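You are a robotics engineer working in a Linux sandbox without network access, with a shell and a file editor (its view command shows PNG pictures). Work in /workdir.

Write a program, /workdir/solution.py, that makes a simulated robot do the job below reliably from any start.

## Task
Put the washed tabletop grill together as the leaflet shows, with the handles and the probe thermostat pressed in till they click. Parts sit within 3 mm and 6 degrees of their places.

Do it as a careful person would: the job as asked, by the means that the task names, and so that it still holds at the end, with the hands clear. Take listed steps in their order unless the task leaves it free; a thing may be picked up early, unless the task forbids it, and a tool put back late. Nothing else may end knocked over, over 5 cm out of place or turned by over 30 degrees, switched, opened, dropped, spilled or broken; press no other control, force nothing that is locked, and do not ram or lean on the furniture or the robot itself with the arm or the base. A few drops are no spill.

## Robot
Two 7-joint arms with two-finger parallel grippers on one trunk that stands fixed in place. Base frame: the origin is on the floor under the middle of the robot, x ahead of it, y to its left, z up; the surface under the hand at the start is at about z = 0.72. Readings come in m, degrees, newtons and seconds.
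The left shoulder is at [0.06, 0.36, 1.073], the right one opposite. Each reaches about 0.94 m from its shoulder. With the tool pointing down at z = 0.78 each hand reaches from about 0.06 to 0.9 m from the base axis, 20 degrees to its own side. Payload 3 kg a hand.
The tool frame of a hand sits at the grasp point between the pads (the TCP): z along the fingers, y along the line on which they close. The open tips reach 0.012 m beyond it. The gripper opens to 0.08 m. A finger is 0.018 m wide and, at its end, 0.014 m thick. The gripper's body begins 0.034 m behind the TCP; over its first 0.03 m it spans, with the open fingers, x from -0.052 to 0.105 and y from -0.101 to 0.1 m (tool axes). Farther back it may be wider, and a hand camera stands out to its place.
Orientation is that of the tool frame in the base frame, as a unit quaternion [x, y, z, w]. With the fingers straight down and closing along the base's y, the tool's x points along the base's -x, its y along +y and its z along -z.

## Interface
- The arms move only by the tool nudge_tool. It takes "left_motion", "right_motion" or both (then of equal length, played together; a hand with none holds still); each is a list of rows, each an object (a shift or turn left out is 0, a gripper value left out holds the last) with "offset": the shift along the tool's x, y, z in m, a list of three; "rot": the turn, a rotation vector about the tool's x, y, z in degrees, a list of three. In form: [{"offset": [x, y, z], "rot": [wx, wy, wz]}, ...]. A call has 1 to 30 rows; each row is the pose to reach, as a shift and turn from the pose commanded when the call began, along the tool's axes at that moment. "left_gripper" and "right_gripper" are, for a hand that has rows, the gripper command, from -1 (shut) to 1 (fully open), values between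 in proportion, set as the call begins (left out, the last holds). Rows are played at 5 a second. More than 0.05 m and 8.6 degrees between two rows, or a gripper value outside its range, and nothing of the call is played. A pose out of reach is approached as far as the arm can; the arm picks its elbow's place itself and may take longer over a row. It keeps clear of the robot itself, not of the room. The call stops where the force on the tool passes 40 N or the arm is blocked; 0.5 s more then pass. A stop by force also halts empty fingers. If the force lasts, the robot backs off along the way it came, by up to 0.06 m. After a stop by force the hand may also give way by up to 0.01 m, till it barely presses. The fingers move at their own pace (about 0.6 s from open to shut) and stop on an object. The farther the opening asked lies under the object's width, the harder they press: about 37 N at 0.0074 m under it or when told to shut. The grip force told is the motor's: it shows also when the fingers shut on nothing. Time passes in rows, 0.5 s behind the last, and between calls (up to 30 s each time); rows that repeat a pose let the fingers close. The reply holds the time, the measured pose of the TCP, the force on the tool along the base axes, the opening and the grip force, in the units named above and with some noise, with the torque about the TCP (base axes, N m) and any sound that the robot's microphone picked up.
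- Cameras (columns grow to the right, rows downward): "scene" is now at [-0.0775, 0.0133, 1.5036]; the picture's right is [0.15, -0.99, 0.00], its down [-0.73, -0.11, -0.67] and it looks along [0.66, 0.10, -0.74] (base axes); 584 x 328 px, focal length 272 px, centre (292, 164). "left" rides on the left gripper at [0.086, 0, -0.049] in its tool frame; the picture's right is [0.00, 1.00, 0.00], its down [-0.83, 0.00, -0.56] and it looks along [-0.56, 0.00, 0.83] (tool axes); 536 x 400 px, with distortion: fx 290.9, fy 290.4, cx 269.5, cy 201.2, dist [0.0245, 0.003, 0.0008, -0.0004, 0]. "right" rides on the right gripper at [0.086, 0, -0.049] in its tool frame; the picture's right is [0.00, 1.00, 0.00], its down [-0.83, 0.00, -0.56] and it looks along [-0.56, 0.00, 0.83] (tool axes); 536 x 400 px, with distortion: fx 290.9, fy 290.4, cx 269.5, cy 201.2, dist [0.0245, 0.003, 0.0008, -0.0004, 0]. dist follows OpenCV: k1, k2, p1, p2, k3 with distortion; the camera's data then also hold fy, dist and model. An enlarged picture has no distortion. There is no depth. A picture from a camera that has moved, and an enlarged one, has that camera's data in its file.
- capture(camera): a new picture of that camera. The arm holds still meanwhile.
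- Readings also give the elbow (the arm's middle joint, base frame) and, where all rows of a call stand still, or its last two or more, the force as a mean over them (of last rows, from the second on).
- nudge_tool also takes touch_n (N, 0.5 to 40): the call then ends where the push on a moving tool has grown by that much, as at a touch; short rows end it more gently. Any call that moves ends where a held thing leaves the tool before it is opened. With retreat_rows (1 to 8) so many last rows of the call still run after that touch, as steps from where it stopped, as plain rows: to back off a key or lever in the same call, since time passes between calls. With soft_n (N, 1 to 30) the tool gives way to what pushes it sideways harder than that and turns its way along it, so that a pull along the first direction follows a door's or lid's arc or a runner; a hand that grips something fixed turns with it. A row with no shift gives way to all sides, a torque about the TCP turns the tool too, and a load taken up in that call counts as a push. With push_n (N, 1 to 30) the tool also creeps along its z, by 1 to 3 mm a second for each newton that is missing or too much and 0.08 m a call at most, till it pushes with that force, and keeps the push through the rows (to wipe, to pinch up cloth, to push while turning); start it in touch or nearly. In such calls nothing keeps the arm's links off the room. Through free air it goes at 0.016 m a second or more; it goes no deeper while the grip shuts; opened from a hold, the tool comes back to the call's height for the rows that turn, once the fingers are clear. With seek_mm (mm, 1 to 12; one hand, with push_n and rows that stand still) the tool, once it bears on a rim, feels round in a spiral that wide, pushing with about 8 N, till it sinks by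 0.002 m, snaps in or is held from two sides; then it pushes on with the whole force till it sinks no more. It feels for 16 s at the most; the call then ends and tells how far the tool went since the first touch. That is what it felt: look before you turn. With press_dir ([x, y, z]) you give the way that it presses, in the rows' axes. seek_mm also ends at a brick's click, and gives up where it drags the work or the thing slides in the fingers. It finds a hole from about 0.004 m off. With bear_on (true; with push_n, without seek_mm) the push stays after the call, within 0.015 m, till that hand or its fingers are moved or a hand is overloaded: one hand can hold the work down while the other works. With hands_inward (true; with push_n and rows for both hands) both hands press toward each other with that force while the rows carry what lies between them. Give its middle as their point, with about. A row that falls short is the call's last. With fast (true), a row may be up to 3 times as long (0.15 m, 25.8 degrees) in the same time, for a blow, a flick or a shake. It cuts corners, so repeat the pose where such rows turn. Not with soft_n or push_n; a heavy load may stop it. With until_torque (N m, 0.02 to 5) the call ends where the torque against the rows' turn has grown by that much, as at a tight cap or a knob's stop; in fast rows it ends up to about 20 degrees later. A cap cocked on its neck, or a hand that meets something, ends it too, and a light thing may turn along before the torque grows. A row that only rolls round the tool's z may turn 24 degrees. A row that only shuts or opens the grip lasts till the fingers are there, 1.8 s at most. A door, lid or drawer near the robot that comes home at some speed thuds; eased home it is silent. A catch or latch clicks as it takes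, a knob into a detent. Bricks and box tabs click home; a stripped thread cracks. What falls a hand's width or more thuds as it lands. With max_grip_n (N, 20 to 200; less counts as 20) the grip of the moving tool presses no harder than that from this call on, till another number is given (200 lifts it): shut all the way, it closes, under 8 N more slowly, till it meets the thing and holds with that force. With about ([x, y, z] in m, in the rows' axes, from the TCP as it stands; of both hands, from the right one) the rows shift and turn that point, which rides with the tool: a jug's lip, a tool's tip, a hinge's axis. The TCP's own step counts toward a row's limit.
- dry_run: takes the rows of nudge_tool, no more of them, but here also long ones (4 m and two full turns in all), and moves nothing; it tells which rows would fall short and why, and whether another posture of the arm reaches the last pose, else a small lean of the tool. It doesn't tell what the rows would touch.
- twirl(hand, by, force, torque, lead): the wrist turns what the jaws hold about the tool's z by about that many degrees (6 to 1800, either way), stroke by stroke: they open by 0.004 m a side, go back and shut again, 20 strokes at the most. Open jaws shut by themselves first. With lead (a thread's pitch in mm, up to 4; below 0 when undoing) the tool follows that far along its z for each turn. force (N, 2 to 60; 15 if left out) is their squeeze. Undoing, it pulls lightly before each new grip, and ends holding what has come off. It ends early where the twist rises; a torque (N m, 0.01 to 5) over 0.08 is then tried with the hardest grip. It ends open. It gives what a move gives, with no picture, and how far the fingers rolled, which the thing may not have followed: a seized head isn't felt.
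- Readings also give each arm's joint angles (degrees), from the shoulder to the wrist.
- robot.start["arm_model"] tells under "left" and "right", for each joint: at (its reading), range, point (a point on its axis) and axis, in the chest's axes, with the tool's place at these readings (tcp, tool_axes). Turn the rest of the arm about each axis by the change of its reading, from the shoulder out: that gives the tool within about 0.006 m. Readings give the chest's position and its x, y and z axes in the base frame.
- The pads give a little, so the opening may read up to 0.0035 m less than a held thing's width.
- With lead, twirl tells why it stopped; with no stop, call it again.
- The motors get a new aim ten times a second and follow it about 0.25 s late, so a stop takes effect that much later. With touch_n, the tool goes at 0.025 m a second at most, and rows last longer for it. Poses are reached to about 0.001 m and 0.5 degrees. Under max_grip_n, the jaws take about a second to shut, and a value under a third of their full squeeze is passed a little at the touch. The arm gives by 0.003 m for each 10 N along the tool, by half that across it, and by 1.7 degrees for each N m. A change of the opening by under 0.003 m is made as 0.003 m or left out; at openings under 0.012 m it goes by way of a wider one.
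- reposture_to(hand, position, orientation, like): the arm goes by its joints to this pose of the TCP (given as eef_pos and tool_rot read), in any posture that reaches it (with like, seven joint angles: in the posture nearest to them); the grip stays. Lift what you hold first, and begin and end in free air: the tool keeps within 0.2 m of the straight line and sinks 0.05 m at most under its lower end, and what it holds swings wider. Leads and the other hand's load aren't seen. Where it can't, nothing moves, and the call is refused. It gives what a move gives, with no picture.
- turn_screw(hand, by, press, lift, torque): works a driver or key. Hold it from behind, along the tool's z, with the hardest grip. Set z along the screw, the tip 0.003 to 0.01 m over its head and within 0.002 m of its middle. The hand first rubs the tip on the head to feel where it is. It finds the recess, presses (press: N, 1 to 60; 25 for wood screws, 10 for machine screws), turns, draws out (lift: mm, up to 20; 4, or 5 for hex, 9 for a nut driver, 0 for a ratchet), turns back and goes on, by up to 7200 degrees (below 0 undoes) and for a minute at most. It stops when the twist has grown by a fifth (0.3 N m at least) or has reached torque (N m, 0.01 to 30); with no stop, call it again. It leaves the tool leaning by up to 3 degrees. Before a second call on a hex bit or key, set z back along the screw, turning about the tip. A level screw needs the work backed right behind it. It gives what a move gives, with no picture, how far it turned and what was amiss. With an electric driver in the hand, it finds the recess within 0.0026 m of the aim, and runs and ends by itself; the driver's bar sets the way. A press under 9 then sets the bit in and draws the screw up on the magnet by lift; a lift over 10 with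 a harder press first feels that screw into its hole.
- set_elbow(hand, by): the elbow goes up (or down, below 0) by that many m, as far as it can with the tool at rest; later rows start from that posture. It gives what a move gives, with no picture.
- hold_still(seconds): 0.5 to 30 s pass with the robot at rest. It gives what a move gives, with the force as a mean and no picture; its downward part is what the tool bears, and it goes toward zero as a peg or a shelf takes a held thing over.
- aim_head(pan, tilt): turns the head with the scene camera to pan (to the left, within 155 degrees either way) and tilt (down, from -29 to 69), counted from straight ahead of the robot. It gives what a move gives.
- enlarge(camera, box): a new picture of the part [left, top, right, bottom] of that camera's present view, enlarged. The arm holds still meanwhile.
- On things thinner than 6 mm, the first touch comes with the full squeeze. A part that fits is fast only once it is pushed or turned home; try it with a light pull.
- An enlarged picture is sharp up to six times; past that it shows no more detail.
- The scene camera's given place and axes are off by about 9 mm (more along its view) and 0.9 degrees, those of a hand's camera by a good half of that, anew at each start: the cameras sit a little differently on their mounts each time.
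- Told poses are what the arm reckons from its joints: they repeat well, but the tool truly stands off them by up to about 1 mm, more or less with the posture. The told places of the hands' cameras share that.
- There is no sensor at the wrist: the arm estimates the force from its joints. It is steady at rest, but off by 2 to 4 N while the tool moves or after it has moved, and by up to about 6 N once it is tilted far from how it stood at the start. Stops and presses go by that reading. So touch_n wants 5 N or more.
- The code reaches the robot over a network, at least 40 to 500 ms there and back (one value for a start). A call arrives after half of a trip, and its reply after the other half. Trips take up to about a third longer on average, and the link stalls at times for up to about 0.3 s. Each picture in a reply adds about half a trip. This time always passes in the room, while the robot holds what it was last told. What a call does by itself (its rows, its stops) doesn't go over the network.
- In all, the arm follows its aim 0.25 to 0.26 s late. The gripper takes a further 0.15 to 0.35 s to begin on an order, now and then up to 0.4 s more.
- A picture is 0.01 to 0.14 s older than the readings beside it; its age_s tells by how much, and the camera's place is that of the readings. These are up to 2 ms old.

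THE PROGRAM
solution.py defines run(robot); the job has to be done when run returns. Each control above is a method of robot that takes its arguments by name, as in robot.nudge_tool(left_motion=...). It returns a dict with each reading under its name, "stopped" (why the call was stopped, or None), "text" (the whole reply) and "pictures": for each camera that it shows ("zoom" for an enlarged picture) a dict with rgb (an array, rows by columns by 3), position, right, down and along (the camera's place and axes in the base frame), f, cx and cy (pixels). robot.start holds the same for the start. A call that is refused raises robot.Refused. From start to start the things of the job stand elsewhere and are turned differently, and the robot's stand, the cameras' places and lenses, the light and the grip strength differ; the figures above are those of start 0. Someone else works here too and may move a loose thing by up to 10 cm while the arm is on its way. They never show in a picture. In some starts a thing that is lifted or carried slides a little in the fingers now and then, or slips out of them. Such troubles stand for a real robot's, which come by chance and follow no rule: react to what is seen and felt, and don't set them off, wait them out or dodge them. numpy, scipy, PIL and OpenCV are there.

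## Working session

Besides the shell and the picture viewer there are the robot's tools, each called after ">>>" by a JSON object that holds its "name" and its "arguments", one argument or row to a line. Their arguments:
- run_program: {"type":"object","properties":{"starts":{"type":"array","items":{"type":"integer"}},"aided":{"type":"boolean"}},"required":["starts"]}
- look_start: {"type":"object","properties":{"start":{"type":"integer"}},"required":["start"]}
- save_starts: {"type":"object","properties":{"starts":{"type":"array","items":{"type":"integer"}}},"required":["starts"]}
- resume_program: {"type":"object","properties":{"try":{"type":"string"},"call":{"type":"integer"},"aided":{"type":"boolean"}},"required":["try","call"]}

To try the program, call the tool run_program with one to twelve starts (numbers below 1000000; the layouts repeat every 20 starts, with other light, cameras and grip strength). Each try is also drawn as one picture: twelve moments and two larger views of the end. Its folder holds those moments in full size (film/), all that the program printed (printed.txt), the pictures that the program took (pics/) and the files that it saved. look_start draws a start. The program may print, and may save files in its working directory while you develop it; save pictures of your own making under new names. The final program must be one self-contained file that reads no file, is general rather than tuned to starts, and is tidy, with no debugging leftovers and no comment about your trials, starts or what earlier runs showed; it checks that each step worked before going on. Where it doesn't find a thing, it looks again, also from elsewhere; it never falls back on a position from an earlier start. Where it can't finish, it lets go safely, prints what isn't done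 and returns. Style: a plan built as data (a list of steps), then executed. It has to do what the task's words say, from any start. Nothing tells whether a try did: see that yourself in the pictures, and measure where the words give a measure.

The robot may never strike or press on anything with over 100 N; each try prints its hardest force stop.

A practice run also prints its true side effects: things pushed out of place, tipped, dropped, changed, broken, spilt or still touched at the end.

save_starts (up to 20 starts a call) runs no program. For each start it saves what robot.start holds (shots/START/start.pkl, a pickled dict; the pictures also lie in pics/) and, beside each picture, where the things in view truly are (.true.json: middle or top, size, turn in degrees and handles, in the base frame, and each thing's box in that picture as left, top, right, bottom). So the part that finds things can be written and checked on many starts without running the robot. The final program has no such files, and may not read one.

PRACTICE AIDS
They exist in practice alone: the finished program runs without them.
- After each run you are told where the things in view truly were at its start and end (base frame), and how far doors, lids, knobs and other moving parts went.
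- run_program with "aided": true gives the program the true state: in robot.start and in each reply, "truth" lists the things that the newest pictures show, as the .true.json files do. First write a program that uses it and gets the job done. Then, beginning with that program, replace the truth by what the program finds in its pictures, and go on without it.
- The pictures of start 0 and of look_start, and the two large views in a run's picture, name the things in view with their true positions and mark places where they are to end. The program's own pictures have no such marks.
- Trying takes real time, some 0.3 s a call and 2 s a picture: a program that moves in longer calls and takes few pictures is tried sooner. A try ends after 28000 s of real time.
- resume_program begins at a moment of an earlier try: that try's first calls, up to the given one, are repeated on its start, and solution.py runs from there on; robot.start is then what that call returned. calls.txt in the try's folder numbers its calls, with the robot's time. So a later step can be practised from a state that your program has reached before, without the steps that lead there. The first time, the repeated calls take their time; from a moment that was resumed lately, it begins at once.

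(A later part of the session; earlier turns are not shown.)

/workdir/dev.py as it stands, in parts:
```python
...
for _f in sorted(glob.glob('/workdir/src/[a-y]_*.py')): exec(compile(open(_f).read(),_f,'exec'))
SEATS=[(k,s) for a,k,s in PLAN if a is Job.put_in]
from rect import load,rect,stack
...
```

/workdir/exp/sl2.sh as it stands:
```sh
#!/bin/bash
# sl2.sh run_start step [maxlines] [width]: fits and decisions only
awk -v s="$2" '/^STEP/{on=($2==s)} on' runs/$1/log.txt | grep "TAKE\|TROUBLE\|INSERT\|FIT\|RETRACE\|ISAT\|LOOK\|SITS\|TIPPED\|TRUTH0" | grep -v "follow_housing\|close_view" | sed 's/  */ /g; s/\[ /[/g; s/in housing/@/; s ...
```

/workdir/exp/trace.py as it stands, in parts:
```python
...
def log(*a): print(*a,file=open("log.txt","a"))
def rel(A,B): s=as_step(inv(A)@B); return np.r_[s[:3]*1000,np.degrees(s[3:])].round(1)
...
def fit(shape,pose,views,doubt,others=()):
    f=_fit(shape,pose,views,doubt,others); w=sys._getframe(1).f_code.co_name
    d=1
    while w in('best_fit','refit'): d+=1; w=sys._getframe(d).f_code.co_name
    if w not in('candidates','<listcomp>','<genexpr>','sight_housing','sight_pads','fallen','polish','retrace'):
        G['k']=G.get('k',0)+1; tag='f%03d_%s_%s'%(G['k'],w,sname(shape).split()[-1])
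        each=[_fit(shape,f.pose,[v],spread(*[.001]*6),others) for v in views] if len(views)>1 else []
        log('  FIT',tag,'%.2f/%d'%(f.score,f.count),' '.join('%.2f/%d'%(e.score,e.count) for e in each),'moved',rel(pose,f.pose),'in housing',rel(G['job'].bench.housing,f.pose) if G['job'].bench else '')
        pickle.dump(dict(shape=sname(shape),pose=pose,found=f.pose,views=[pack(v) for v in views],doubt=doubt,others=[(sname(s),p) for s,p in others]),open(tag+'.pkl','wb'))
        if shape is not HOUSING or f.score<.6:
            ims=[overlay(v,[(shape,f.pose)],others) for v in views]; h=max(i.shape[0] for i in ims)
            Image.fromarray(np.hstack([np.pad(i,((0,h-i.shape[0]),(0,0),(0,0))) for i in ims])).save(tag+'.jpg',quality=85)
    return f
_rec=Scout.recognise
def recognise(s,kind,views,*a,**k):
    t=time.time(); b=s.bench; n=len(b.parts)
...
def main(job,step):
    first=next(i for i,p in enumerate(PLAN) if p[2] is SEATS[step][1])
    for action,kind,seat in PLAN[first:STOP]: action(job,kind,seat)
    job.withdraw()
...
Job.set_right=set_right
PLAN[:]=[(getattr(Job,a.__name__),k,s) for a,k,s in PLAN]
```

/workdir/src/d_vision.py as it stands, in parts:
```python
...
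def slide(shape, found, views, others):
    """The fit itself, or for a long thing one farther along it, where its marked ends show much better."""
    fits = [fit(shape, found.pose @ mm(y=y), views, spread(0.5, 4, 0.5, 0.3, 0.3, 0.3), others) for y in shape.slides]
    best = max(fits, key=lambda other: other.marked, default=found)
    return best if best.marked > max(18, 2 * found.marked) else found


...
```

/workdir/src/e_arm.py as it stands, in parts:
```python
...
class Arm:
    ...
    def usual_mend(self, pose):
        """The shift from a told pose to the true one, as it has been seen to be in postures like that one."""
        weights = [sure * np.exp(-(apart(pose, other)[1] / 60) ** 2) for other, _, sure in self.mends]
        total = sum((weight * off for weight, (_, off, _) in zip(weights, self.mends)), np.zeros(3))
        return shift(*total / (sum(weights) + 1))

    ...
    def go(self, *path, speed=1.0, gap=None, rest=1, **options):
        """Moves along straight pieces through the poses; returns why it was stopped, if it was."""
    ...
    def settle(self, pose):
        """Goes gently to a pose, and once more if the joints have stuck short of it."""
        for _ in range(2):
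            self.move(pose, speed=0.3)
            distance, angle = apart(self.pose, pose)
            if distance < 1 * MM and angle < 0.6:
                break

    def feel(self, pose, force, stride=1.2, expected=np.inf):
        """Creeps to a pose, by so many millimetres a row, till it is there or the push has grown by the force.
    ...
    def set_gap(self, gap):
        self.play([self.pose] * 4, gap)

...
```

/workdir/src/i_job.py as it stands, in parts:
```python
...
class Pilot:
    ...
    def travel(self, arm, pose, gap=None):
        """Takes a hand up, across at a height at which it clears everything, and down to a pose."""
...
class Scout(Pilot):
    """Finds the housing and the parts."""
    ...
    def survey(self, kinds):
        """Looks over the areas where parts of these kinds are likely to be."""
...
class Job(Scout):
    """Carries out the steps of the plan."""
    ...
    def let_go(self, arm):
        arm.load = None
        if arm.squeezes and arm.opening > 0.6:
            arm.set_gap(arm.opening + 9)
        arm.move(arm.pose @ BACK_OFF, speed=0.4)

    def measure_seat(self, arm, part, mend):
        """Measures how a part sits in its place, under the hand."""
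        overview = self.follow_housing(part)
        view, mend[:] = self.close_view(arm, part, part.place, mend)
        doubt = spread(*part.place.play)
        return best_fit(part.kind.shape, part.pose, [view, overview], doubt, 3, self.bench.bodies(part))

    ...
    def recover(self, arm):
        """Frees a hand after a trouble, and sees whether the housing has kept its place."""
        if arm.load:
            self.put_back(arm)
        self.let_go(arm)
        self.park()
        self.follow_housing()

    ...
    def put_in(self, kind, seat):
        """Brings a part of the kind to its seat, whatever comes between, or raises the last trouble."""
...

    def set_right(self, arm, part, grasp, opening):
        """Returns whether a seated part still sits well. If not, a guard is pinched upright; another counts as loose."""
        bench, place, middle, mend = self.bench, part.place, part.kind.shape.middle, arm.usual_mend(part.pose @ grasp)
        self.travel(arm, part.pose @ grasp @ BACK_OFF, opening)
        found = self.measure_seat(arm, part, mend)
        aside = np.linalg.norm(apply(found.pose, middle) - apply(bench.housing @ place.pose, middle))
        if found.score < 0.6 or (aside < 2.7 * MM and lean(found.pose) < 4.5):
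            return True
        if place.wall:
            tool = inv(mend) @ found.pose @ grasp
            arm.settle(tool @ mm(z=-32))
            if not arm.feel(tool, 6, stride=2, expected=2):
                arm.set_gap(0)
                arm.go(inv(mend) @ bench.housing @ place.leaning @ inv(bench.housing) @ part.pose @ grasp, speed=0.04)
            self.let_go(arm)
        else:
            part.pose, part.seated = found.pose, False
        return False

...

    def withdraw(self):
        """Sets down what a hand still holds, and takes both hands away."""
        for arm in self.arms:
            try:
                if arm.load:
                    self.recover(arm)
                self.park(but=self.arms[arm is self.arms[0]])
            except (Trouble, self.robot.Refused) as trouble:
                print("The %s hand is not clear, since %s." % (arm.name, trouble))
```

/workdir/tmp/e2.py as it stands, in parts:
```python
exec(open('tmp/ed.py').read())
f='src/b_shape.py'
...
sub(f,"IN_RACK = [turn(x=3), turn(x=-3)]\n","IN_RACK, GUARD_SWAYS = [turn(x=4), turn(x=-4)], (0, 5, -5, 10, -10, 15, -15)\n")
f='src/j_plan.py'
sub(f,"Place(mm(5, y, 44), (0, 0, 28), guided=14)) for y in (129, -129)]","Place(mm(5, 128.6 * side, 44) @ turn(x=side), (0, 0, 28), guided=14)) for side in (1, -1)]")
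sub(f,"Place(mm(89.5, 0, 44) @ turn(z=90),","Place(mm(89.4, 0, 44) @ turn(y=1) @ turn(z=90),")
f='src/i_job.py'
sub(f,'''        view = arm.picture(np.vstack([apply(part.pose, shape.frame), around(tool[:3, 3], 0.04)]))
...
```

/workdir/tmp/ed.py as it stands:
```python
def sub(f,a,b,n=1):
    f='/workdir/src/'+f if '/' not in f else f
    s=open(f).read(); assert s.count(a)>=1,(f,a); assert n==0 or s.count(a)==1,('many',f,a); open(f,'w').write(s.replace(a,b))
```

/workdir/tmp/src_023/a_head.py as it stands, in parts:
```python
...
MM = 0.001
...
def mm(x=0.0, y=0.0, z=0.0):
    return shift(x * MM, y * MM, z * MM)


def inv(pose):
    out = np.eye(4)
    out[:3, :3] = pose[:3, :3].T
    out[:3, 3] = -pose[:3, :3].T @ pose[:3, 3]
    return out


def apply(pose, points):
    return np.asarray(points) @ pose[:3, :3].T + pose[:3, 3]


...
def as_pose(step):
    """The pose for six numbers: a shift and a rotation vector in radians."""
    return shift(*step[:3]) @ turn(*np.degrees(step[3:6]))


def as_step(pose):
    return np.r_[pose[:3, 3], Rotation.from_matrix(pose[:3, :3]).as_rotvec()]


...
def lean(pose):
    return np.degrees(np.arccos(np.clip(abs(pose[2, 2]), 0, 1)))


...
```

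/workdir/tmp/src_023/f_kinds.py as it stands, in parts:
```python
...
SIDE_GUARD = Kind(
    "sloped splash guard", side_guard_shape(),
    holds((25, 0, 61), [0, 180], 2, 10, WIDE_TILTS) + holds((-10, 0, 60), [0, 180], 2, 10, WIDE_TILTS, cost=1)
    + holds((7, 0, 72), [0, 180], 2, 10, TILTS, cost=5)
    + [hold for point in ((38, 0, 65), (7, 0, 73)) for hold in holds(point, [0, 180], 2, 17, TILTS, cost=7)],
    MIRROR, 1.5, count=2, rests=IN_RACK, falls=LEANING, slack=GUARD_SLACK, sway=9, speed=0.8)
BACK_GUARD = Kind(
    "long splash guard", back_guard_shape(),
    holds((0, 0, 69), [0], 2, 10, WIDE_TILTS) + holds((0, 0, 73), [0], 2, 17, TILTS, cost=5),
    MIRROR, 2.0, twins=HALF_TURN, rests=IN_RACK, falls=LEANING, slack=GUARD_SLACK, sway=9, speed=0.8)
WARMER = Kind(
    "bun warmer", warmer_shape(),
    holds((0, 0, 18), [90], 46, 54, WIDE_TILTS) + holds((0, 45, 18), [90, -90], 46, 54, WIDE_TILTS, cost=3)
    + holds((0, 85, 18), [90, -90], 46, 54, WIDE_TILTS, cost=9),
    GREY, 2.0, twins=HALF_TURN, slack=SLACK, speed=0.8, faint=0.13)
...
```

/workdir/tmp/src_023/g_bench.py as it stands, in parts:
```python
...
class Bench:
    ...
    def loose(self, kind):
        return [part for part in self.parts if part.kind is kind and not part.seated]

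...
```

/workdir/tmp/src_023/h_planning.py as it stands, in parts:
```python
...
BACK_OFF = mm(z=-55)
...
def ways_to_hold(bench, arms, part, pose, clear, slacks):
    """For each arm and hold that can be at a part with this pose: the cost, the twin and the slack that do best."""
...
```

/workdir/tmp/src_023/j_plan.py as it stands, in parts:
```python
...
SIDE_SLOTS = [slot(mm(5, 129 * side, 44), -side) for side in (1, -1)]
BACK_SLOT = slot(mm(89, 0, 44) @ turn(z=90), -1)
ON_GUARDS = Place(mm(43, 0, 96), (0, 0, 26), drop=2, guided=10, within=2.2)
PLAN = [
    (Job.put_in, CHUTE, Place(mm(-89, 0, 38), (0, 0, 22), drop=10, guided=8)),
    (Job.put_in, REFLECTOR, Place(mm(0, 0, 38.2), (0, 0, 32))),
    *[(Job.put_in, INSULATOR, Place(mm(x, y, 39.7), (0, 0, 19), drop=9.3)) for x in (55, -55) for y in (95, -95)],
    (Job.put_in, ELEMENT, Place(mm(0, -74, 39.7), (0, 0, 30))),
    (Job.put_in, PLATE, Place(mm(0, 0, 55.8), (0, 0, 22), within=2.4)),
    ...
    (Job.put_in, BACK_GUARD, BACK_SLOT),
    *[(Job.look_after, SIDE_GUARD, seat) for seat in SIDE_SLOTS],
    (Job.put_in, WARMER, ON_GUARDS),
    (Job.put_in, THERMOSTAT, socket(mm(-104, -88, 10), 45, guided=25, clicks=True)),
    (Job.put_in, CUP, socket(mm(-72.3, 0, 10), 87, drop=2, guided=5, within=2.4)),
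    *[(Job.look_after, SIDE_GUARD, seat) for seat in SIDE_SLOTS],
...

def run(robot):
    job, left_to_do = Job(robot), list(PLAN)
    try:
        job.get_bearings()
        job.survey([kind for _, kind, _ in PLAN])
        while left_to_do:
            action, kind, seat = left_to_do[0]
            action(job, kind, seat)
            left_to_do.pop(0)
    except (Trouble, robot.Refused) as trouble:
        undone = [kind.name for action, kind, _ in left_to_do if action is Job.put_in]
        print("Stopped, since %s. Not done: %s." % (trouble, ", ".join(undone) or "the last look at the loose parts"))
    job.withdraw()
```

View /workdir/tmp/a.png

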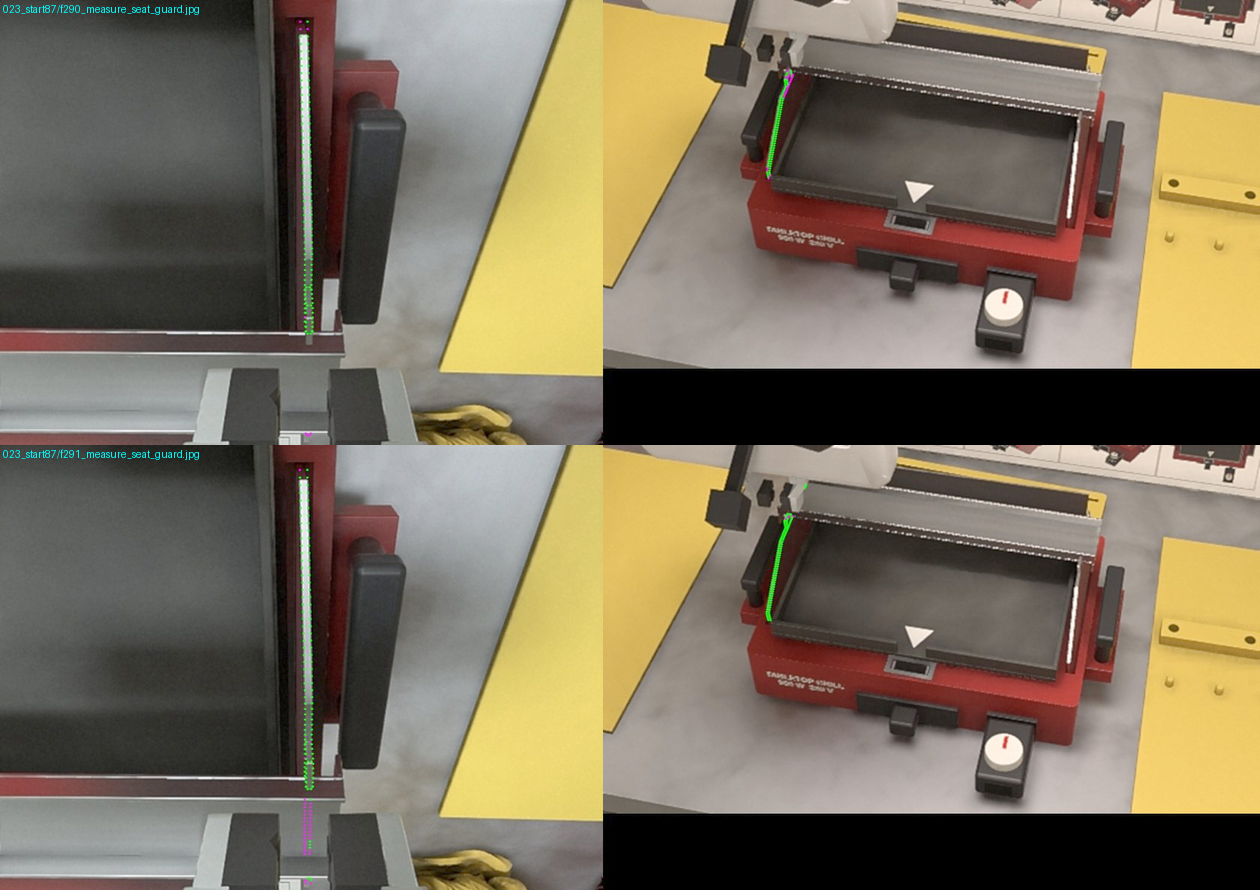

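```bash
cd /workdir && cat > tmp/e1.py <<'E'
exec(open('tmp/ed.py').read())
s=open('src/i_job.py').read()
a=s.index('    def set_right('); b=s.index('    def withdraw(')
s=s[:a]+'''    def pinch_upright(self, arm, part, grasp, pose, mend):
        """Pinches a guard that leans as the pose says, and stands it up again.

        The warmer ties the two sloped guards together, so that one tips as far as the other is raised. Under it, every
        other pinch therefore goes only half the way.
        """
        housing, tool = self.bench.housing, inv(mend) @ pose @ grasp
        upright = inv(mend) @ housing @ part.place.leaning @ inv(housing) @ part.pose @ grasp
        tied = part.kind is SIDE_GUARD and any(other.kind is WARMER and other.seated for other in self.bench.parts)
        arm.settle(tool @ mm(z=-32))
        if not arm.feel(tool, 6, stride=2, expected=2):
            arm.set_gap(0)
            arm.go(tool @ as_pose(as_step(inv(tool) @ upright) * (next(self.shares) if tied else 1)), speed=0.04)
        self.let_go(arm)

    def set_right(self, arm, part, grasp, opening):
        """Returns whether a seated part still sits well. If not, a guard is stood up; another part counts as loose."""
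        place, middle, mend = part.place, part.kind.shape.middle, arm.usual_mend(part.pose @ grasp)
        self.travel(arm, part.pose @ grasp @ BACK_OFF, opening)
        found = self.measure_seat(arm, part, mend)
        aside = np.linalg.norm(apply(found.pose, middle) - apply(self.bench.housing @ place.pose, middle))
        if found.score < 0.6 or (lean(found.pose) < 4.6 if place.wall else aside < 2.7 * MM):
            return True
        if place.wall:
            self.pinch_upright(arm, part, grasp, found.pose, mend)
        else:
            part.pose, part.seated = found.pose, False
        return False

    def sits_well(self, seat):
        """Looks at the part in a seat and sets it right if need be; returns whether there was no need."""
        part = next(part for part in self.bench.parts if part.place is seat and part.seated)
        ways = ways_to_hold(self.bench, self.arms, part, part.pose, seat.clear, [0])
        if not ways:
            return True
        arm, hold = min(ways, key=lambda way: way[1].cost + ways[way][0])
        try:
            if self.set_right(arm, part, ways[arm, hold][1] @ hold.pose, hold.opening):
                return True
        except Trouble:
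            self.recover(arm)
        if not part.seated:
            self.put_in(part.kind, seat)
        return False

    def look_after(self, *seats):
        """Goes round parts that stand loosely in their seats and are easily shaken, till all in a row sit well."""
        in_a_row = 0
        for seat in seats * 4:
            in_a_row = in_a_row + 1 if self.sits_well(seat) else 0
            if in_a_row == len(seats):
                return
        print("A splash guard or the bun warmer may sit a little off its place.")

'''+s[b:]
open('src/i_job.py','w').write(s)
sub('j_plan.py','''    *[(Job.look_after, SIDE_GUARD, seat) for seat in SIDE_SLOTS],
    (Job.put_in, WARMER''','''    (Job.look_after, *SIDE_SLOTS),
    (Job.put_in, WARMER''')
sub('j_plan.py','''    *[(Job.look_after, SIDE_GUARD, seat) for seat in SIDE_SLOTS],
    (Job.look_after, BACK_GUARD, BACK_SLOT),
    (Job.look_after, WARMER, ON_GUARDS),
''','''    (Job.look_after, ON_GUARDS, *SIDE_SLOTS, BACK_SLOT),
''')
sub('j_plan.py','''        job.survey([kind for _, kind, _ in PLAN])
        while left_to_do:
            action, kind, seat = left_to_do[0]
            action(job, kind, seat)
''','''        job.survey(kinds_in(PLAN))
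        while left_to_do:
            action, *things = left_to_do[0]
            action(job, *things)
''')
sub('j_plan.py','''        undone = [kind.name for action, kind, _ in left_to_do if action is Job.put_in]
''','''        undone = [kind.name for kind in kinds_in(left_to_do)]
''')
sub('j_plan.py','''def run(robot):''','''def kinds_in(steps):
    return [kind for action, kind, *_ in steps if action is Job.put_in]


def run(robot):''')
sub('exp/trace.py','SEATS=[(k,s) for a,k,s in PLAN if a is Job.put_in]','SEATS=[p[1:] for p in PLAN if p[0] is Job.put_in]')
sub('exp/trace.py','''if p[2] is SEATS[step][1])
    for action,kind,seat in PLAN[first:STOP]: action(job,kind,seat)''','''if p[1:]==SEATS[step])
    for action,*things in PLAN[first:STOP]: action(job,*things)''')
sub('exp/trace.py','PLAN[:]=[(getattr(Job,a.__name__),k,s) for a,k,s in PLAN]','PLAN[:]=[(getattr(Job,a.__name__),*r) for a,*r in PLAN]')
sub('exp/trace.py',"while w in('best_fit','refit')","if w=='slide' or sys._getframe(2).f_code.co_name=='slide': return f\n    while w in('best_fit','refit')")
sub('exp/trace.py',"_rec=Scout.recognise\n","_slide=slide\ndef slide(shape,found,views,others):\n    o=_slide(shape,found,views,others)\n    if o is not found: log('  FIT SLID',rel(found.pose,o.pose),'%.2f/%.0f -> %.2f/%.0f'%(found.score,found.marked,o.score,o.marked))\n    return o\n_rec=Scout.recognise\n")
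E
python3 tmp/e1.py; cat dev.py; sed -n '/^class Job/,/def take/p' src/i_job.py; cat exp/e12.py; cat src/h_planning.py
```

```text
import glob,pickle,sys
import numpy as np, cv2
from PIL import Image, ImageDraw
for _f in sorted(glob.glob('/workdir/src/[a-y]_*.py')): exec(compile(open(_f).read(),_f,'exec'))
SEATS=[(k,s) for a,k,s in PLAN if a is Job.put_in]
from rect import load,rect,stack
np.set_printoptions(precision=2,suppress=True,linewidth=160)
def draw(view,items,scale=2,gain=1,crop=None,label=None,dots=True):
    im=view.rgb if gain==1 else (255*(view.rgb/255.)**(1/gain)).astype('u1')
    im=cv2.resize(im,None,fx=scale,fy=scale,interpolation=cv2.INTER_CUBIC)
    for shape,pose in items:
        e=Edges(view,shape,pose,3,[(s,p) for s,p in items if s is not shape])
        if not e.count: continue
        o,c=e.nearest(1.2)
        for p,oo,cc in zip(e.pixels,o,c):
            q=(p+.5)*scale-.5
            cv2.circle(im,(int(q[0]*16),int(q[1]*16)),14,(0,255,0) if cc>.3 and abs(oo)<1 else (255,0,255),-1,cv2.LINE_AA,4)
    im=Image.fromarray(im)
    if crop: im=im.crop([c*scale for c in crop])
    if label: ImageDraw.Draw(im).text((3,3),label,fill=(0,255,255))
    return im
def bundle(build,par,free,pose,views,pose_doubt,mounts=(),widths=(6,4,3,2,2,1.5,1.5,1,1,1),vs=(.0004,.0008),others=(),focal=False,verbose=True):
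    """geometry + pose + mounts + per-view nuisance"""
    par=dict(par); start=pose.copy(); told0=[v.told.copy() for v in views]; p0=dict(par)
    nm=len(mounts); nf=len(free); n=6+nf+7*nm+6*len(views)
    for w in widths:
        sh=build(**par); pert=[build(**{**par,k:par[k]+1e-3}) for k in free]
        A=np.zeros((n,n)); b=np.zeros(n); stats=[]
        def prior(i,val,sig):
            idx=np.arange(i,i+len(val)); A[idx,idx]+=1/np.array(sig)**2; b[idx]-=np.array(val)/np.array(sig)**2
        prior(0,as_step(inv(start)@pose),pose_doubt)
        if nf: prior(6,[par[k]-p0[k] for k in free],[4.]*nf)
        for m in range(nm): prior(6+nf+7*m,np.r_[as_step(mounts[m]),0],[.006]*3+[.015]*3+[.01 if focal else 1e-7])
        for i,v in enumerate(views):
            o=6+nf+7*nm+6*i; prior(o,as_step(inv(told0[i])@v.told),[vs[0]]*3+[vs[1]]*3)
            e=Edges(v,sh,pose,2*w+.5,others)
            if not e.count: continue
            off,wt=e.weigh(w); J=np.zeros((e.count,n)); J[:,:6]=e.by_pose; J[:,o:o+6]=e.by_camera
            eye=apply(inv(pose),v.pose[:3,3]); P=sh.outline(eye)[0]
            for k,s2 in enumerate(pert):
                P2=s2.outline(eye)[0]
                if len(P2)==len(P): J[:,6+k]=np.sum((P2-P)[e.index]*e.by_pose[:,:3],1)/1e-3
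            for m in range(nm):
                if v.mount is mounts[m]:
                    J[:,6+nf+7*m:12+nf+7*m]=e.by_camera; J[:,12+nf+7*m]=np.sum((e.pixels-v.centre)*e.normals,1)
            A+=J.T@(J*wt[:,None])/.25; b+=J.T@(wt*off)/.25
            stats.append((e.count,np.mean(wt>.3),np.sqrt(np.sum(wt*off**2)/max(wt.sum(),1e-9))))
        d=np.linalg.solve(A,b); pose=pose@as_pose(d[:6])
        for k,name in enumerate(free): par[name]+=d[6+k]
        for m in range(nm):
            mounts[m][:]=mounts[m]@as_pose(d[6+nf+7*m:12+nf+7*m])
            for v in views:
                if v.mount is mounts[m]: v.focal*=1+d[12+nf+7*m]
        for i,v in enumerate(views): v.told=v.told@as_pose(d[6+nf+7*nm+6*i:][:6])
    sd=np.sqrt(np.diag(np.linalg.inv(A)))
    if verbose:
        print('pose',pose[:3,3]*1000,np.degrees(as_step(pose)[3:]))
        print(', '.join('%s=%.2f%s'%(k,par[k],'' if sd[6+i]<.15 else '(%.1f)'%sd[6+i]) for i,k in enumerate(free)))
        for m in mounts: print('mount',as_step(m)[:3]*1000,np.degrees(as_step(m)[3:]))
        print('views',' '.join('%d/%.2f/%.2f'%s for s in stats))
        if verbose>1:
            for v,t in zip(views,told0): print('  nuis',(v.told[:3,3]-t[:3,3])*1000,np.degrees(as_step(v.told@inv(t))[3:]))
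    return par,pose
class Job(Scout):
    """Carries out the steps of the plan."""

    def __init__(self, robot):
        super().__init__(robot)
        self.origin = None          # the pose from which the held part was taken, and the shift that freed it
        self.placings = []          # each place at which a part has been let go

    def take(self, part, move):
# stress: after the job, tip guards over and look after them again
def tip_over(job,seat):
    b=job.bench; part=next(p for p in b.parts if p.place is seat); mend=np.eye(4)
    ways=ways_to_hold(b,job.arms,part,part.pose,seat.clear,[0]); arm,hold=min(ways,key=lambda w:w[1].cost+ways[w][0]); grasp=ways[arm,hold][1]@hold.pose
    job.travel(arm,part.pose@grasp@BACK_OFF,hold.opening); f=job.measure_seat(arm,part,mend); tool=inv(mend)@f.pose@grasp
    arm.settle(tool@mm(z=-32)); arm.feel(tool,6,stride=2,expected=2); arm.set_gap(0); w=seat.wall
    M=seat.pose@mm(0,1.0*w,14)@turn(x=-7*w)@mm(z=-14)@inv(seat.pose)
    arm.go(inv(mend)@b.housing@M@inv(b.housing)@part.pose@grasp,speed=0.04); job.let_go(arm)
def stress(job,kind,seat):
    W=('guard','warm'); job.park(); log('TRUTH0',truth_now(job))
    side=SIDE_SLOTS[int(job.bench.table[0,3]*1e4)%2]
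    tip_over(job,side); tip_over(job,BACK_SLOT); job.park(); log('TIPPED',truth_now(job,W))
    for a,k,s in PLAN[-5:-1]: a(job,k,s)
PLAN.append((stress,WARMER,None))
# ------------------------------------------------------------------------------------------------------- planning

@dataclass
class Move:
    """One pick and place. The twins are the turns of the part under which the hold is meant at either end."""
    arm: Arm
    hold: Hold
    pick_twin: np.ndarray
    slack: float
    place: Place
    place_twin: np.ndarray

    @property
    def target(self):
        """The pose, in the housing's frame, at which the part arrives."""
        return self.place.pose @ self.place_twin @ self.hold.tip()


BACK_OFF = mm(z=-55)
SPOTS = [(-153, -110, 0), (-153, 0, 0), (-153, 110, 0), (-40, 340, 6), (-60, -330, 4), (90, -330, 4), (0, -480, 4)]


def ways_to_hold(bench, arms, part, pose, clear, slacks):
    """For each arm and hold that can be at a part with this pose: the cost, the twin and the slack that do best."""
    below = [(TOP, shift(*pose[:2, 3], apply(pose, part.kind.shape.frame)[:, 2].min())), *bench.stands]
    found = {}
    for arm, hold in itertools.product(arms, part.kind.holds):
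        choices = []
        for twin, slack in itertools.product(part.kind.twins, slacks):
            tool = pose @ twin @ hold.pose @ turn(x=slack)
            if tool[2, 2] < -0.4 and abs(tool[2, 1]) < 0.45:
                choices.append((arm.strain(tool) + (slack / 4) ** 2 / 2, tool, twin, slack))
        for cost, tool, twin, slack in sorted(choices, key=lambda choice: choice[0]):
            if cost >= found.get((arm, hold), [np.inf])[0]:
                break
            fingers = finger_shape(hold.opening)
            tipped = pose @ twin @ hold.tip() @ inv(pose @ twin) @ tool
            hands = [(shape, at) for shape in (fingers, PALM) for at in (tool, tool @ mm(z=-15), tool @ mm(z=-30))]
            hands += [(PALM, tipped)] * bool(hold.hang)
            if clear[2] == 0:
                hands += [(PALM, mm(*np.multiply(clear, share)) @ tool) for share in (0.25, 0.5, 0.75, 1)]
                hands += [(fingers, mm(*clear) @ tool), (part.kind.shape, mm(*clear) @ pose)]
            room = min(bench.room(hands, part, 5 * MM), room_between([(fingers, tool)], below) + 2 * MM) / MM
            if room > 0.3:
                cost += (5 - room) * 0.6 + arm.strain(tool @ BACK_OFF) / 2
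                cost += arm.strain(mm(*clear) @ tipped) * (2 if hold.hang else 0.5)
                if cost < found.get((arm, hold), [np.inf])[0]:
                    found[arm, hold] = cost, twin, slack
    return found


def stops_for(bench, part):
    """Free places where a part may be set down for another hold or for the other arm."""
    kind, shape = part.kind, part.kind.shape
    stops, poses = [], []
    if kind is HANDLE:
        stops = [Place(mm(0, y, 38), drop=6, guided=3.5) for y in (153, -153)]
    if kind is SIDE_GUARD:
        stops = [slot(mm(5, 129 * side, 44), -side) for side in (1, -1)]
    if kind is INSULATOR:
        poses += [bench.housing @ mm(-89, y, 62) for y in (70, -70)]
        poses += [bench.table @ mm(*spot) @ kind.rests[1] for spot in ((-165, -160, 0), (-165, 160, 0), (60, 350, 6))]
    elif not kind.sway:
        rest = shift(*-apply(kind.rests[-1], shape.middle)[:2]) @ kind.rests[-1]
        poses += [bench.table @ mm(*spot) @ yaw @ rest for spot in SPOTS for yaw in turns(0, 90, 180, 270)]
        if part.place is None and (rest[2, 2] > 0.9 or lean(part.pose) > 45):
            here = shift(*part.middle)
            poses += [here @ yaw @ inv(here) @ part.pose for yaw in turns(*range(30, 360, 30))]
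    stops += [Place(inv(bench.housing) @ pose, guided=9, exact=kind is INSULATOR) for pose in poses
              if room_between([(shape, pose)], bench.holders + bench.stands) > 12 * MM]
    return [stop for stop in stops
            if bench.room([(shape, mm(*stop.clear) @ bench.housing @ stop.pose)], part) > 4 * MM
            and (stop.drop or stop.wall or bench.room([(shape, mm(z=7) @ bench.housing @ stop.pose)], part) > 4 * MM)]


def plan_moves(bench, arms, part, seat, stops):
    """The cheapest moves that bring a part to its seat, if need be by way of up to three stops, and their cost."""
    @functools.cache
    def placing(place):
        return ways_to_hold(bench, arms, part, mm(z=place.drop) @ bench.housing @ place.pose, place.clear, [0])

    def cheapest(sources, place):
        options = [(np.inf, [])]
        for cost, moves, picking in sources:
            for (arm, hold), (pick_cost, pick_twin, slack) in picking.items():
                if (arm, hold) in placing(place):
                    place_cost, place_twin, _ = placing(place)[arm, hold]
                    options.append((cost + 4 + hold.cost + pick_cost + place_cost,
                                    moves + [Move(arm, hold, pick_twin, slack, place, place_twin)]))
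        return min(options, key=lambda option: option[0])

    misses = bench.misses_at(part)
    picking = ways_to_hold(bench, arms, part, part.pose, (0, 0, 40), part.kind.slack)
    sources = [(0, [], {way: (cost + 6 * misses.count(way), *rest) for way, (cost, *rest) in picking.items()})]
    best = cheapest(sources, seat)
    for enough in (20, 45, 90):
        if best[0] > enough:
            sources = [(*cheapest(sources, stop), placing(stop)) for stop in stops]
            best = min(best, cheapest(sources, seat), key=lambda option: option[0])
    return best


def plan_room(bench, arms, part, seat, other):
    """The move that takes another part out of the way between a part and its seat, or None if none helps."""
    def helps(pose):
        trial = copy.copy(bench)
        trial.parts = [each for each in bench.parts if each is not other] + [Part(other.kind, pose)]
        return plan_moves(trial, arms, part, seat, stops_for(trial, part))[0] < np.inf

    if not helps(shift(z=1.0) @ other.pose):
        return None
    plans = sorted((plan_moves(bench, arms, other, stop, []) for stop in stops_for(bench, other)), key=lambda p: p[0])
    moves = [moves[0] for _, moves in plans if moves]
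    return next((move for move in moves if helps(bench.housing @ move.place.pose)), None)
```

```bash
cd /workdir && cat > tmp/e1.py <<'E'
exec(open('tmp/ed.py').read())
sub('i_job.py','''        self.placings = []          # each place at which a part has been let go
''','''        self.placings = []          # each place at which a part has been let go
        self.shares = itertools.cycle((0.5, 1))
''')
sub('./dev.py','SEATS=[(k,s) for a,k,s in PLAN if a is Job.put_in]','SEATS=[p[1:] for p in PLAN if p[0] is Job.put_in]')
sub('exp/e12.py','''    for a,k,s in PLAN[-5:-1]: a(job,k,s)''','''    a,*r=PLAN[-2]; a(job,*r)''')
E
python3 tmp/e1.py; echo == 87; awk '/^STEP/{on=($2==14)} on' runs/023_start87/log.txt | grep "TAKE\|TROUBLE\|INSERT\|FIT\|ISAT" | grep -v follow_h | sed 's/  */ /g; s/\[ /[/g; s/in housing/@/; s/measure_//; s/FIT //; s/ moved//' | cut -c1-140 | head -40; echo == 90; exp/sl2.sh 023_start90 6 20; grep TRUTH0 runs/023_start90/log.txt | tr ' ' '\n' | grep "elem\|plate\|refl"
```

```text
== 87
 TAKE probe thermostat right hold 4 slack 0 at [-94.4 -236.1 6.5 0. -0.7 -0.1] to [-104. -88. 10. 0. 0. 0.]
 f208_take_thermostat 0.94/189 [0.2 1.1 -1.8 0. 0.8 0.2] @ [-94.2 -235. 4.7 0. 0.1 0.1]
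 f209_close_view_housing 0.70/157 [0.9 -0.3 0.4 0. -0. -0. ] @ [0.9 -0.3 0.4 0. -0. -0. ]
 f211_close_view_housing 0.00/0 [0. 0. 0. 0. 0. 0.] @ [0.9 -0.3 0.4 0. -0. -0. ]
 f212_grip_thermostat 0.63/65 0.67/61 0.00/2 [2.5 0.1 -0.8 0. -0.1 0. ] @ [-147.6 -88. 29.8 -0.3 0.2 -0.3]
 f213_grip_thermostat 0.79/68 0.79/67 0.00/2 [3.5 0. -0.2 -0.1 -1.6 0.2] @ [-146.7 -88. 30.4 -0.4 -1.3 -0.2]
 f215_close_view_housing 0.00/0 [0. 0. 0. 0. 0. 0.] @ [0.9 -0.3 0.4 0. -0. -0. ]
 f216_grip_thermostat 0.73/62 0.69/60 0.00/0 [2.4 0.2 -0.1 0. -0.6 0. ] @ [-149.7 -87.9 9.5 0.1 0.9 0.1]
 f217_grip_thermostat 0.82/63 0.82/63 0.00/0 [-0.2 0.3 1.8 0.2 -1.5 0. ] @ [-148.8 -87.8 11.2 0.2 -1.5 0.3]
 INSERT False off [-32.5 0.3 -0.6] clicked False
 f219_close_view_housing 0.00/0 [0. 0. 0. 0. 0. 0.] @ [0.9 -0.3 0.4 0. -0. -0. ]
 f220_grip_thermostat 0.75/62 0.70/60 0.00/0 [2.4 0.1 -0.1 0. -0.6 -0.1] @ [-150.1 -88. 8.3 -0.3 2.6 0.1]
 f221_grip_thermostat 0.85/63 0.85/63 0.00/0 [-0. 0.1 0.1 0.1 -0.1 0.1] @ [-149.1 -87.7 10.1 -0. -0. 0.4]
 INSERT False off [-32.1 0.4 0.5] clicked False
 f223_close_view_housing 0.00/0 [0. 0. 0. 0. 0. 0.] @ [0.9 -0.3 0.4 0. -0. -0. ]
 f224_grip_thermostat 0.70/62 0.77/58 0.00/0 [2.3 0.1 -0.2 0. -0.5 -0.1] @ [-150.4 -87.3 7.2 -0.3 2.7 -0.5]
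 f225_grip_thermostat 0.86/63 0.85/63 0.00/0 [-0.1 0.5 0.4 0.4 -0.3 0.4] @ [-149.4 -86.5 9.5 0.4 -0.3 0.3]
 INSERT False off [-32.7 -0.9 -0.6] clicked False
 f227_close_view_housing 0.00/0 [0. 0. 0. 0. 0. 0.] @ [0.9 -0.3 0.4 0. -0. -0. ]
 f228_grip_thermostat 0.71/62 0.77/58 0.00/0 [2.3 0.1 -0.1 0. -0.5 -0.1] @ [-149.9 -89.5 8.2 -0.4 3.3 -0.8]
 f229_grip_thermostat 0.86/63 0.86/63 0.00/0 [0.1 -0.2 -0.2 -0.1 0.2 -0.1] @ [-148.9 -88.9 10.1 0.1 0.5 -0.1]
 INSERT False off [-32.5 0. -0.6] clicked False
 f231_close_view_housing 0.00/0 [0. 0. 0. 0. 0. 0.] @ [0.9 -0.3 0.4 0. -0. -0. ]
 f232_grip_thermostat 0.74/62 0.70/60 0.00/0 [2.3 0.1 -0.1 0. -0.6 -0.1] @ [-149.9 -89.1 8.5 -0.8 2.6 -0.8]
 f233_grip_thermostat 0.87/62 0.87/62 0.00/0 [-0.1 0.4 0.4 0.3 -0.3 0.3] @ [-149. -88. 10.9 0.1 -0.4 0.2]
 INSERT False off [-32.8 -0.1 -0.4] clicked False
 f235_close_view_housing 0.00/0 [0. 0. 0. 0. 0. 0.] @ [0.9 -0.3 0.4 0. -0. -0. ]
 f236_grip_thermostat 0.71/62 0.77/58 0.00/0 [2.3 0.1 -0.2 0. -0.5 -0.1] @ [-149.7 -89.3 8.8 -1. 2.9 -1.2]
 f237_grip_thermostat 0.87/62 0.86/62 0.00/0 [-0. 0.4 0.2 0.3 -0.2 0.3] @ [-148.9 -87.9 11.4 0.2 -0.3 0. ]
 INSERT True off [2.1 -0.3 -1.6] clicked True
 f239_close_view_housing 0.85/52 [-0.4 -0.4 -0.1 0. 0. -0. ] @ [0.6 -0.7 0.4 0. -0. -0. ]
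 f240_seat_thermostat 0.76/227 0.78/171 0.66/56 [1. 1. -0.7 -0.1 -0.5 0.5] @ [-103. -87. 9.3 -0.1 -0.5 0.5]
 f241_seat_thermostat 0.78/227 0.81/171 0.65/56 [1.5 1.1 -0.6 -0.2 -1.2 0.6] @ [-102.5 -86.9 9.4 -0.2 -1.2 0.6]
 ISAT True [1. 1. -0.7 -0.1 -0.5 0.5]
== 90
 TAKE heating element right hold 0 slack 0 at [93.5 -367. 7.3 -1.8 1.9 -85.4] to [0. -74. 39.7 0. 0. 0. ]
 f083_take_element 0.92/432 [0.4 0.7 -0.7 0. -0.1 0.1] @ [94.1 -367.4 6.5 -1.9 1.8 -85.4]
 f086_grip_element 0.90/387 0.95/128 0.87/259 [-0. 0.2 0.3 -0.1 -0.5 -0.7] @ [-0.3 -74. 91.4 -0.2 -0.7 -0.5]
 f089_grip_element 0.77/398 0.93/136 0.68/262 [-0.4 0.6 -0. -0.9 0. 0.4] @ [-0. -73.1 68.6 -0.9 0.5 1.1]
 f090_grip_element 0.82/393 0.94/131 0.76/261 [0. 0.1 -0.1 -0.4 -0.1 -0.4] @ [0.3 -73.3 68.9 -0.4 -0.1 -0.4]
 INSERT True off [0.3 0.2 -0.2] clicked False
 f093_seat_element 0.88/716 0.84/384 0.93/331 [0.3 0.3 0.1 0.1 0.1 -0.9] @ [0.3 -73.7 39.8 0.1 0.1 -0.9]
 ISAT True [0.3 0.3 0.1 0.1 0.1 -0.9]
 ISAT True [0.3 0.3 0.1 0.1 0.1 -0.9]
cooking_plate(0,0,70|-90,0)
heat_reflector(1,-1,47|-90,0)
heating_element(3,0,51|-91,0)
```

```bash
cd /workdir && for d in runs/023_*; do echo -n "$(basename $d|cut -c10-) "; grep TRUTH0 $d/log.txt | tr ' ' '\n' | grep "elem\|plate\|refl\|cup\|therm\|chute\|warm" | sed 's/heating_//; s/cooking_//; s/heat_//; s/grease_//; s/probe_//; s/bun_//' | tr '\n' ' '; echo; done; grep -n "def element_shape" -A16 src/c_parts.py; grep -n "def housing_shape" -A50 src/c_parts.py
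```

```text
53 plate(-2,2,70|-90,0) reflector(0,0,47|-90,0) element(-1,0,51|-90,0) chute(-88,0,51|-90,0) cup(-73,0,23|-90,0) warmer(44,2,106|-90,0) 
74 plate(-1,-2,70|-90,0) reflector(0,-1,47|-90,0) element(1,-1,51|-90,0) chute(-88,0,51|-90,0) cup(-74,0,23|-90,0) warmer(43,1,106|90,0) 
80 plate(-1,0,70|-90,0) reflector(1,1,47|-90,0) element(0,-1,51|-90,0) chute(-89,0,51|-90,0) cup(-73,0,23|-90,0) warmer(44,0,106|90,0) 
81 plate(0,0,70|-90,0) reflector(0,0,47|-90,0) element(1,-1,51|-90,0) chute(-90,0,51|-90,0) cup(-73,0,23|-90,0) warmer(43,-1,106|-90,0) 
84 plate(1,1,70|-89,0) reflector(0,1,47|-90,0) element(1,-1,51|-90,0) chute(-90,0,51|-90,0) cup(-73,0,23|-90,0) warmer(43,-1,106|90,0) 
87 plate(0,1,70|-90,0) reflector(0,0,47|-90,0) element(0,0,51|-90,0) chute(-88,1,51|-91,0) cup(-73,1,23|-90,0) warmer(43,1,106|90,0) 
88 plate(-1,1,70|-90,0) reflector(1,-1,47|-90,0) element(0,-1,51|-90,0) chute(-88,0,51|-88,0) cup(-73,-1,23|-90,0) warmer(43,1,106|-90,0) 
89 plate(-1,0,70|-90,0) reflector(1,1,47|-90,0) element(0,-1,51|-90,0) chute(-89,0,51|-91,0) cup(-73,-1,23|-90,0) warmer(42,-1,106|-90,0) 
90 plate(0,0,70|-90,0) reflector(1,-1,47|-90,0) element(3,0,51|-91,0) chute(-90,1,51|-90,0) cup(-73,1,23|-90,0) warmer(44,-1,106|-90,0) 
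91 plate(0,1,70|-90,0) reflector(1,1,47|-90,0) element(1,-1,51|-90,0) chute(-90,0,51|-90,0) cup(-73,0,23|-90,0) warmer(43,-1,106|-90,0) 
97 plate(-4,1,70|-90,0) reflector(1,-1,47|-90,0) element(0,0,51|-90,0) chute(-89,0,51|90,0) cup(-73,-1,23|-90,0) warmer(42,2,106|-90,0) 
98 plate(-1,0,70|-90,0) reflector(1,1,47|-90,0) element(-1,-1,51|-89,0) chute(-89,1,51|-89,0) cup(-73,-1,23|-90,0) warmer(42,2,106|90,0) thermostat(-116,-88,28|-90,90) 
67:def element_shape():
68-    s = Shape(2)
69-    s.box((-22, 22), (-12, 12), (0, 22))
70-    s.box((-12, 12), (150, 156), (0, 8.7))
71-    s.rod((-22, 153, 12.4), (22, 153, 12.4), 6.6, glare=-1)
72-    for side in (1, -1):
73-        s.circle((12 * side, 0, 22), 7.4, inside=-1)
74-        s.rod((12 * side, 12, 12.4), (12 * side, 20, 12.4), 6.6, glare=-1)
75-        s.rod((17 * side, 27, 12.4), (26 * side, 32.8, 12.4), 6.6, glare=-1)
76-        s.rod((34 * side, 45, 12.4), (34 * side, 141, 12.4), 6.6, glare=-1)
77-    return s
78-
79-
80-def plate_shape():
81-    s = Shape(3)
82-    s.block((-79.5, 81), (-120, 120), (10, 14))
83-    s.box((77, 81), (-120, 120), (10, 26))
1:def housing_shape():
2-    s = Shape(3)
3-    s.rectangle((-78, 78), (-118, 118), 62, in_red=True)
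4-    s.rectangle((-78, 78), (-118, 118), 38.2)
5-    s.rectangle((84.85, 93.15), (-121.5, 121.5), 62, inside=-1, in_red=True)
6-    s.rectangle((-97, -81), (-16, 16), 62, inside=-1, in_red=True)
7-    s.loop([(-100, -39, 9.4), (-100, 39, 9.4), (-100, 39, 34.1), (-100, -39, 34.1)])
8-    s.box((-104, -100), (-108, -68), (10, 38))
9-    s.circle((-104, -88, 24), 8, axis=X)
10-    s.block((-80, 80), (-120, 120), (4, 38))
11-    for side in (1, -1):
12-        s.line((-93, 140 * side, 62), (93, 140 * side, 62), red=-Y * side)
13-        s.line((100 * side, -133, 62), (100 * side, 133, 62), red=-X * side)
14-        s.block((-96, 96), sorted((118 * side, 140 * side)), (4, 62))
15-        s.block(sorted((78 * side, 100 * side)), (-136, 136), (4, 62))
16-        s.rectangle((-66.5, 76.5), (124.85 * side, 133.15 * side), 62, inside=-1, in_red=True)
17-        s.block((-48, 48), sorted((140 * side, 164 * side)), (38, 50))
18-        s.line((-48, 164 * side, 50), (48, 164 * side, 50), red=-Y * side)
19-        s.rod((12 * side, -74, 38), (12 * side, -74, 50), 6)
20-        s.circle((12 * side, -74, 53), 3.2)
21-        for end in (1, -1):
22-            s.line((48 * end, 140 * side, 50), (48 * end, 164 * side, 50), red=-X * end)
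23-            s.circle((34 * end, 153 * side, 50), 8.5, inside=-1)
24-            s.rod((55 * end, 95 * side, 38), (55 * end, 95 * side, 52), 8)
25-            s.circle((55 * end, 95 * side, 55), 4.8)
26-    return s
27-
28-
29-def chute_shape():
30-    s = Shape(1.5)
31-    s.block((-9, 9), (-20, 20), (24, 26))
32-    s.block((-5.1, 5.1), (-13, 13), (0, 24))
33-    s.rectangle((-9, 9), (-20, 20), 26, inside=1)
34-    s.rectangle((-5.3, 5.3), (-16.3, 16.3), 26, inside=-1)
35-    s.rectangle((-9, 9), (-20, 20), 24)
36-    s.rectangle((-5.1, 5.1), (-13, 13), 0)
37-    for i, j in itertools.product((1, -1), repeat=2):
38-        s.line((5.1 * i, 13 * j, 0), (7 * i, 15 * j, 24))
39-    return s
40-
41-
42-def reflector_shape():
43-    s = Shape(3)
44-    s.block((-70, 70), (-110, 110), (0, 1.5))
45-    s.box((-1.5, 1.5), (-19.8, 19.8), (1.5, 18.8))
46-    s.rectangle((-70, 70), (-110, 110), 11)
47-    s.rectangle((-68, 68), (-108, 108), 11)
48-    s.rectangle((-70, 70), (-110, 110), 0)
49-    for side in (1, -1):
50-        s.block(sorted((70 * side, 68 * side)), (-110, 110), (0, 11))
51-        s.block((-70, 70), sorted((110 * side, 108 * side)), (0, 11))
```

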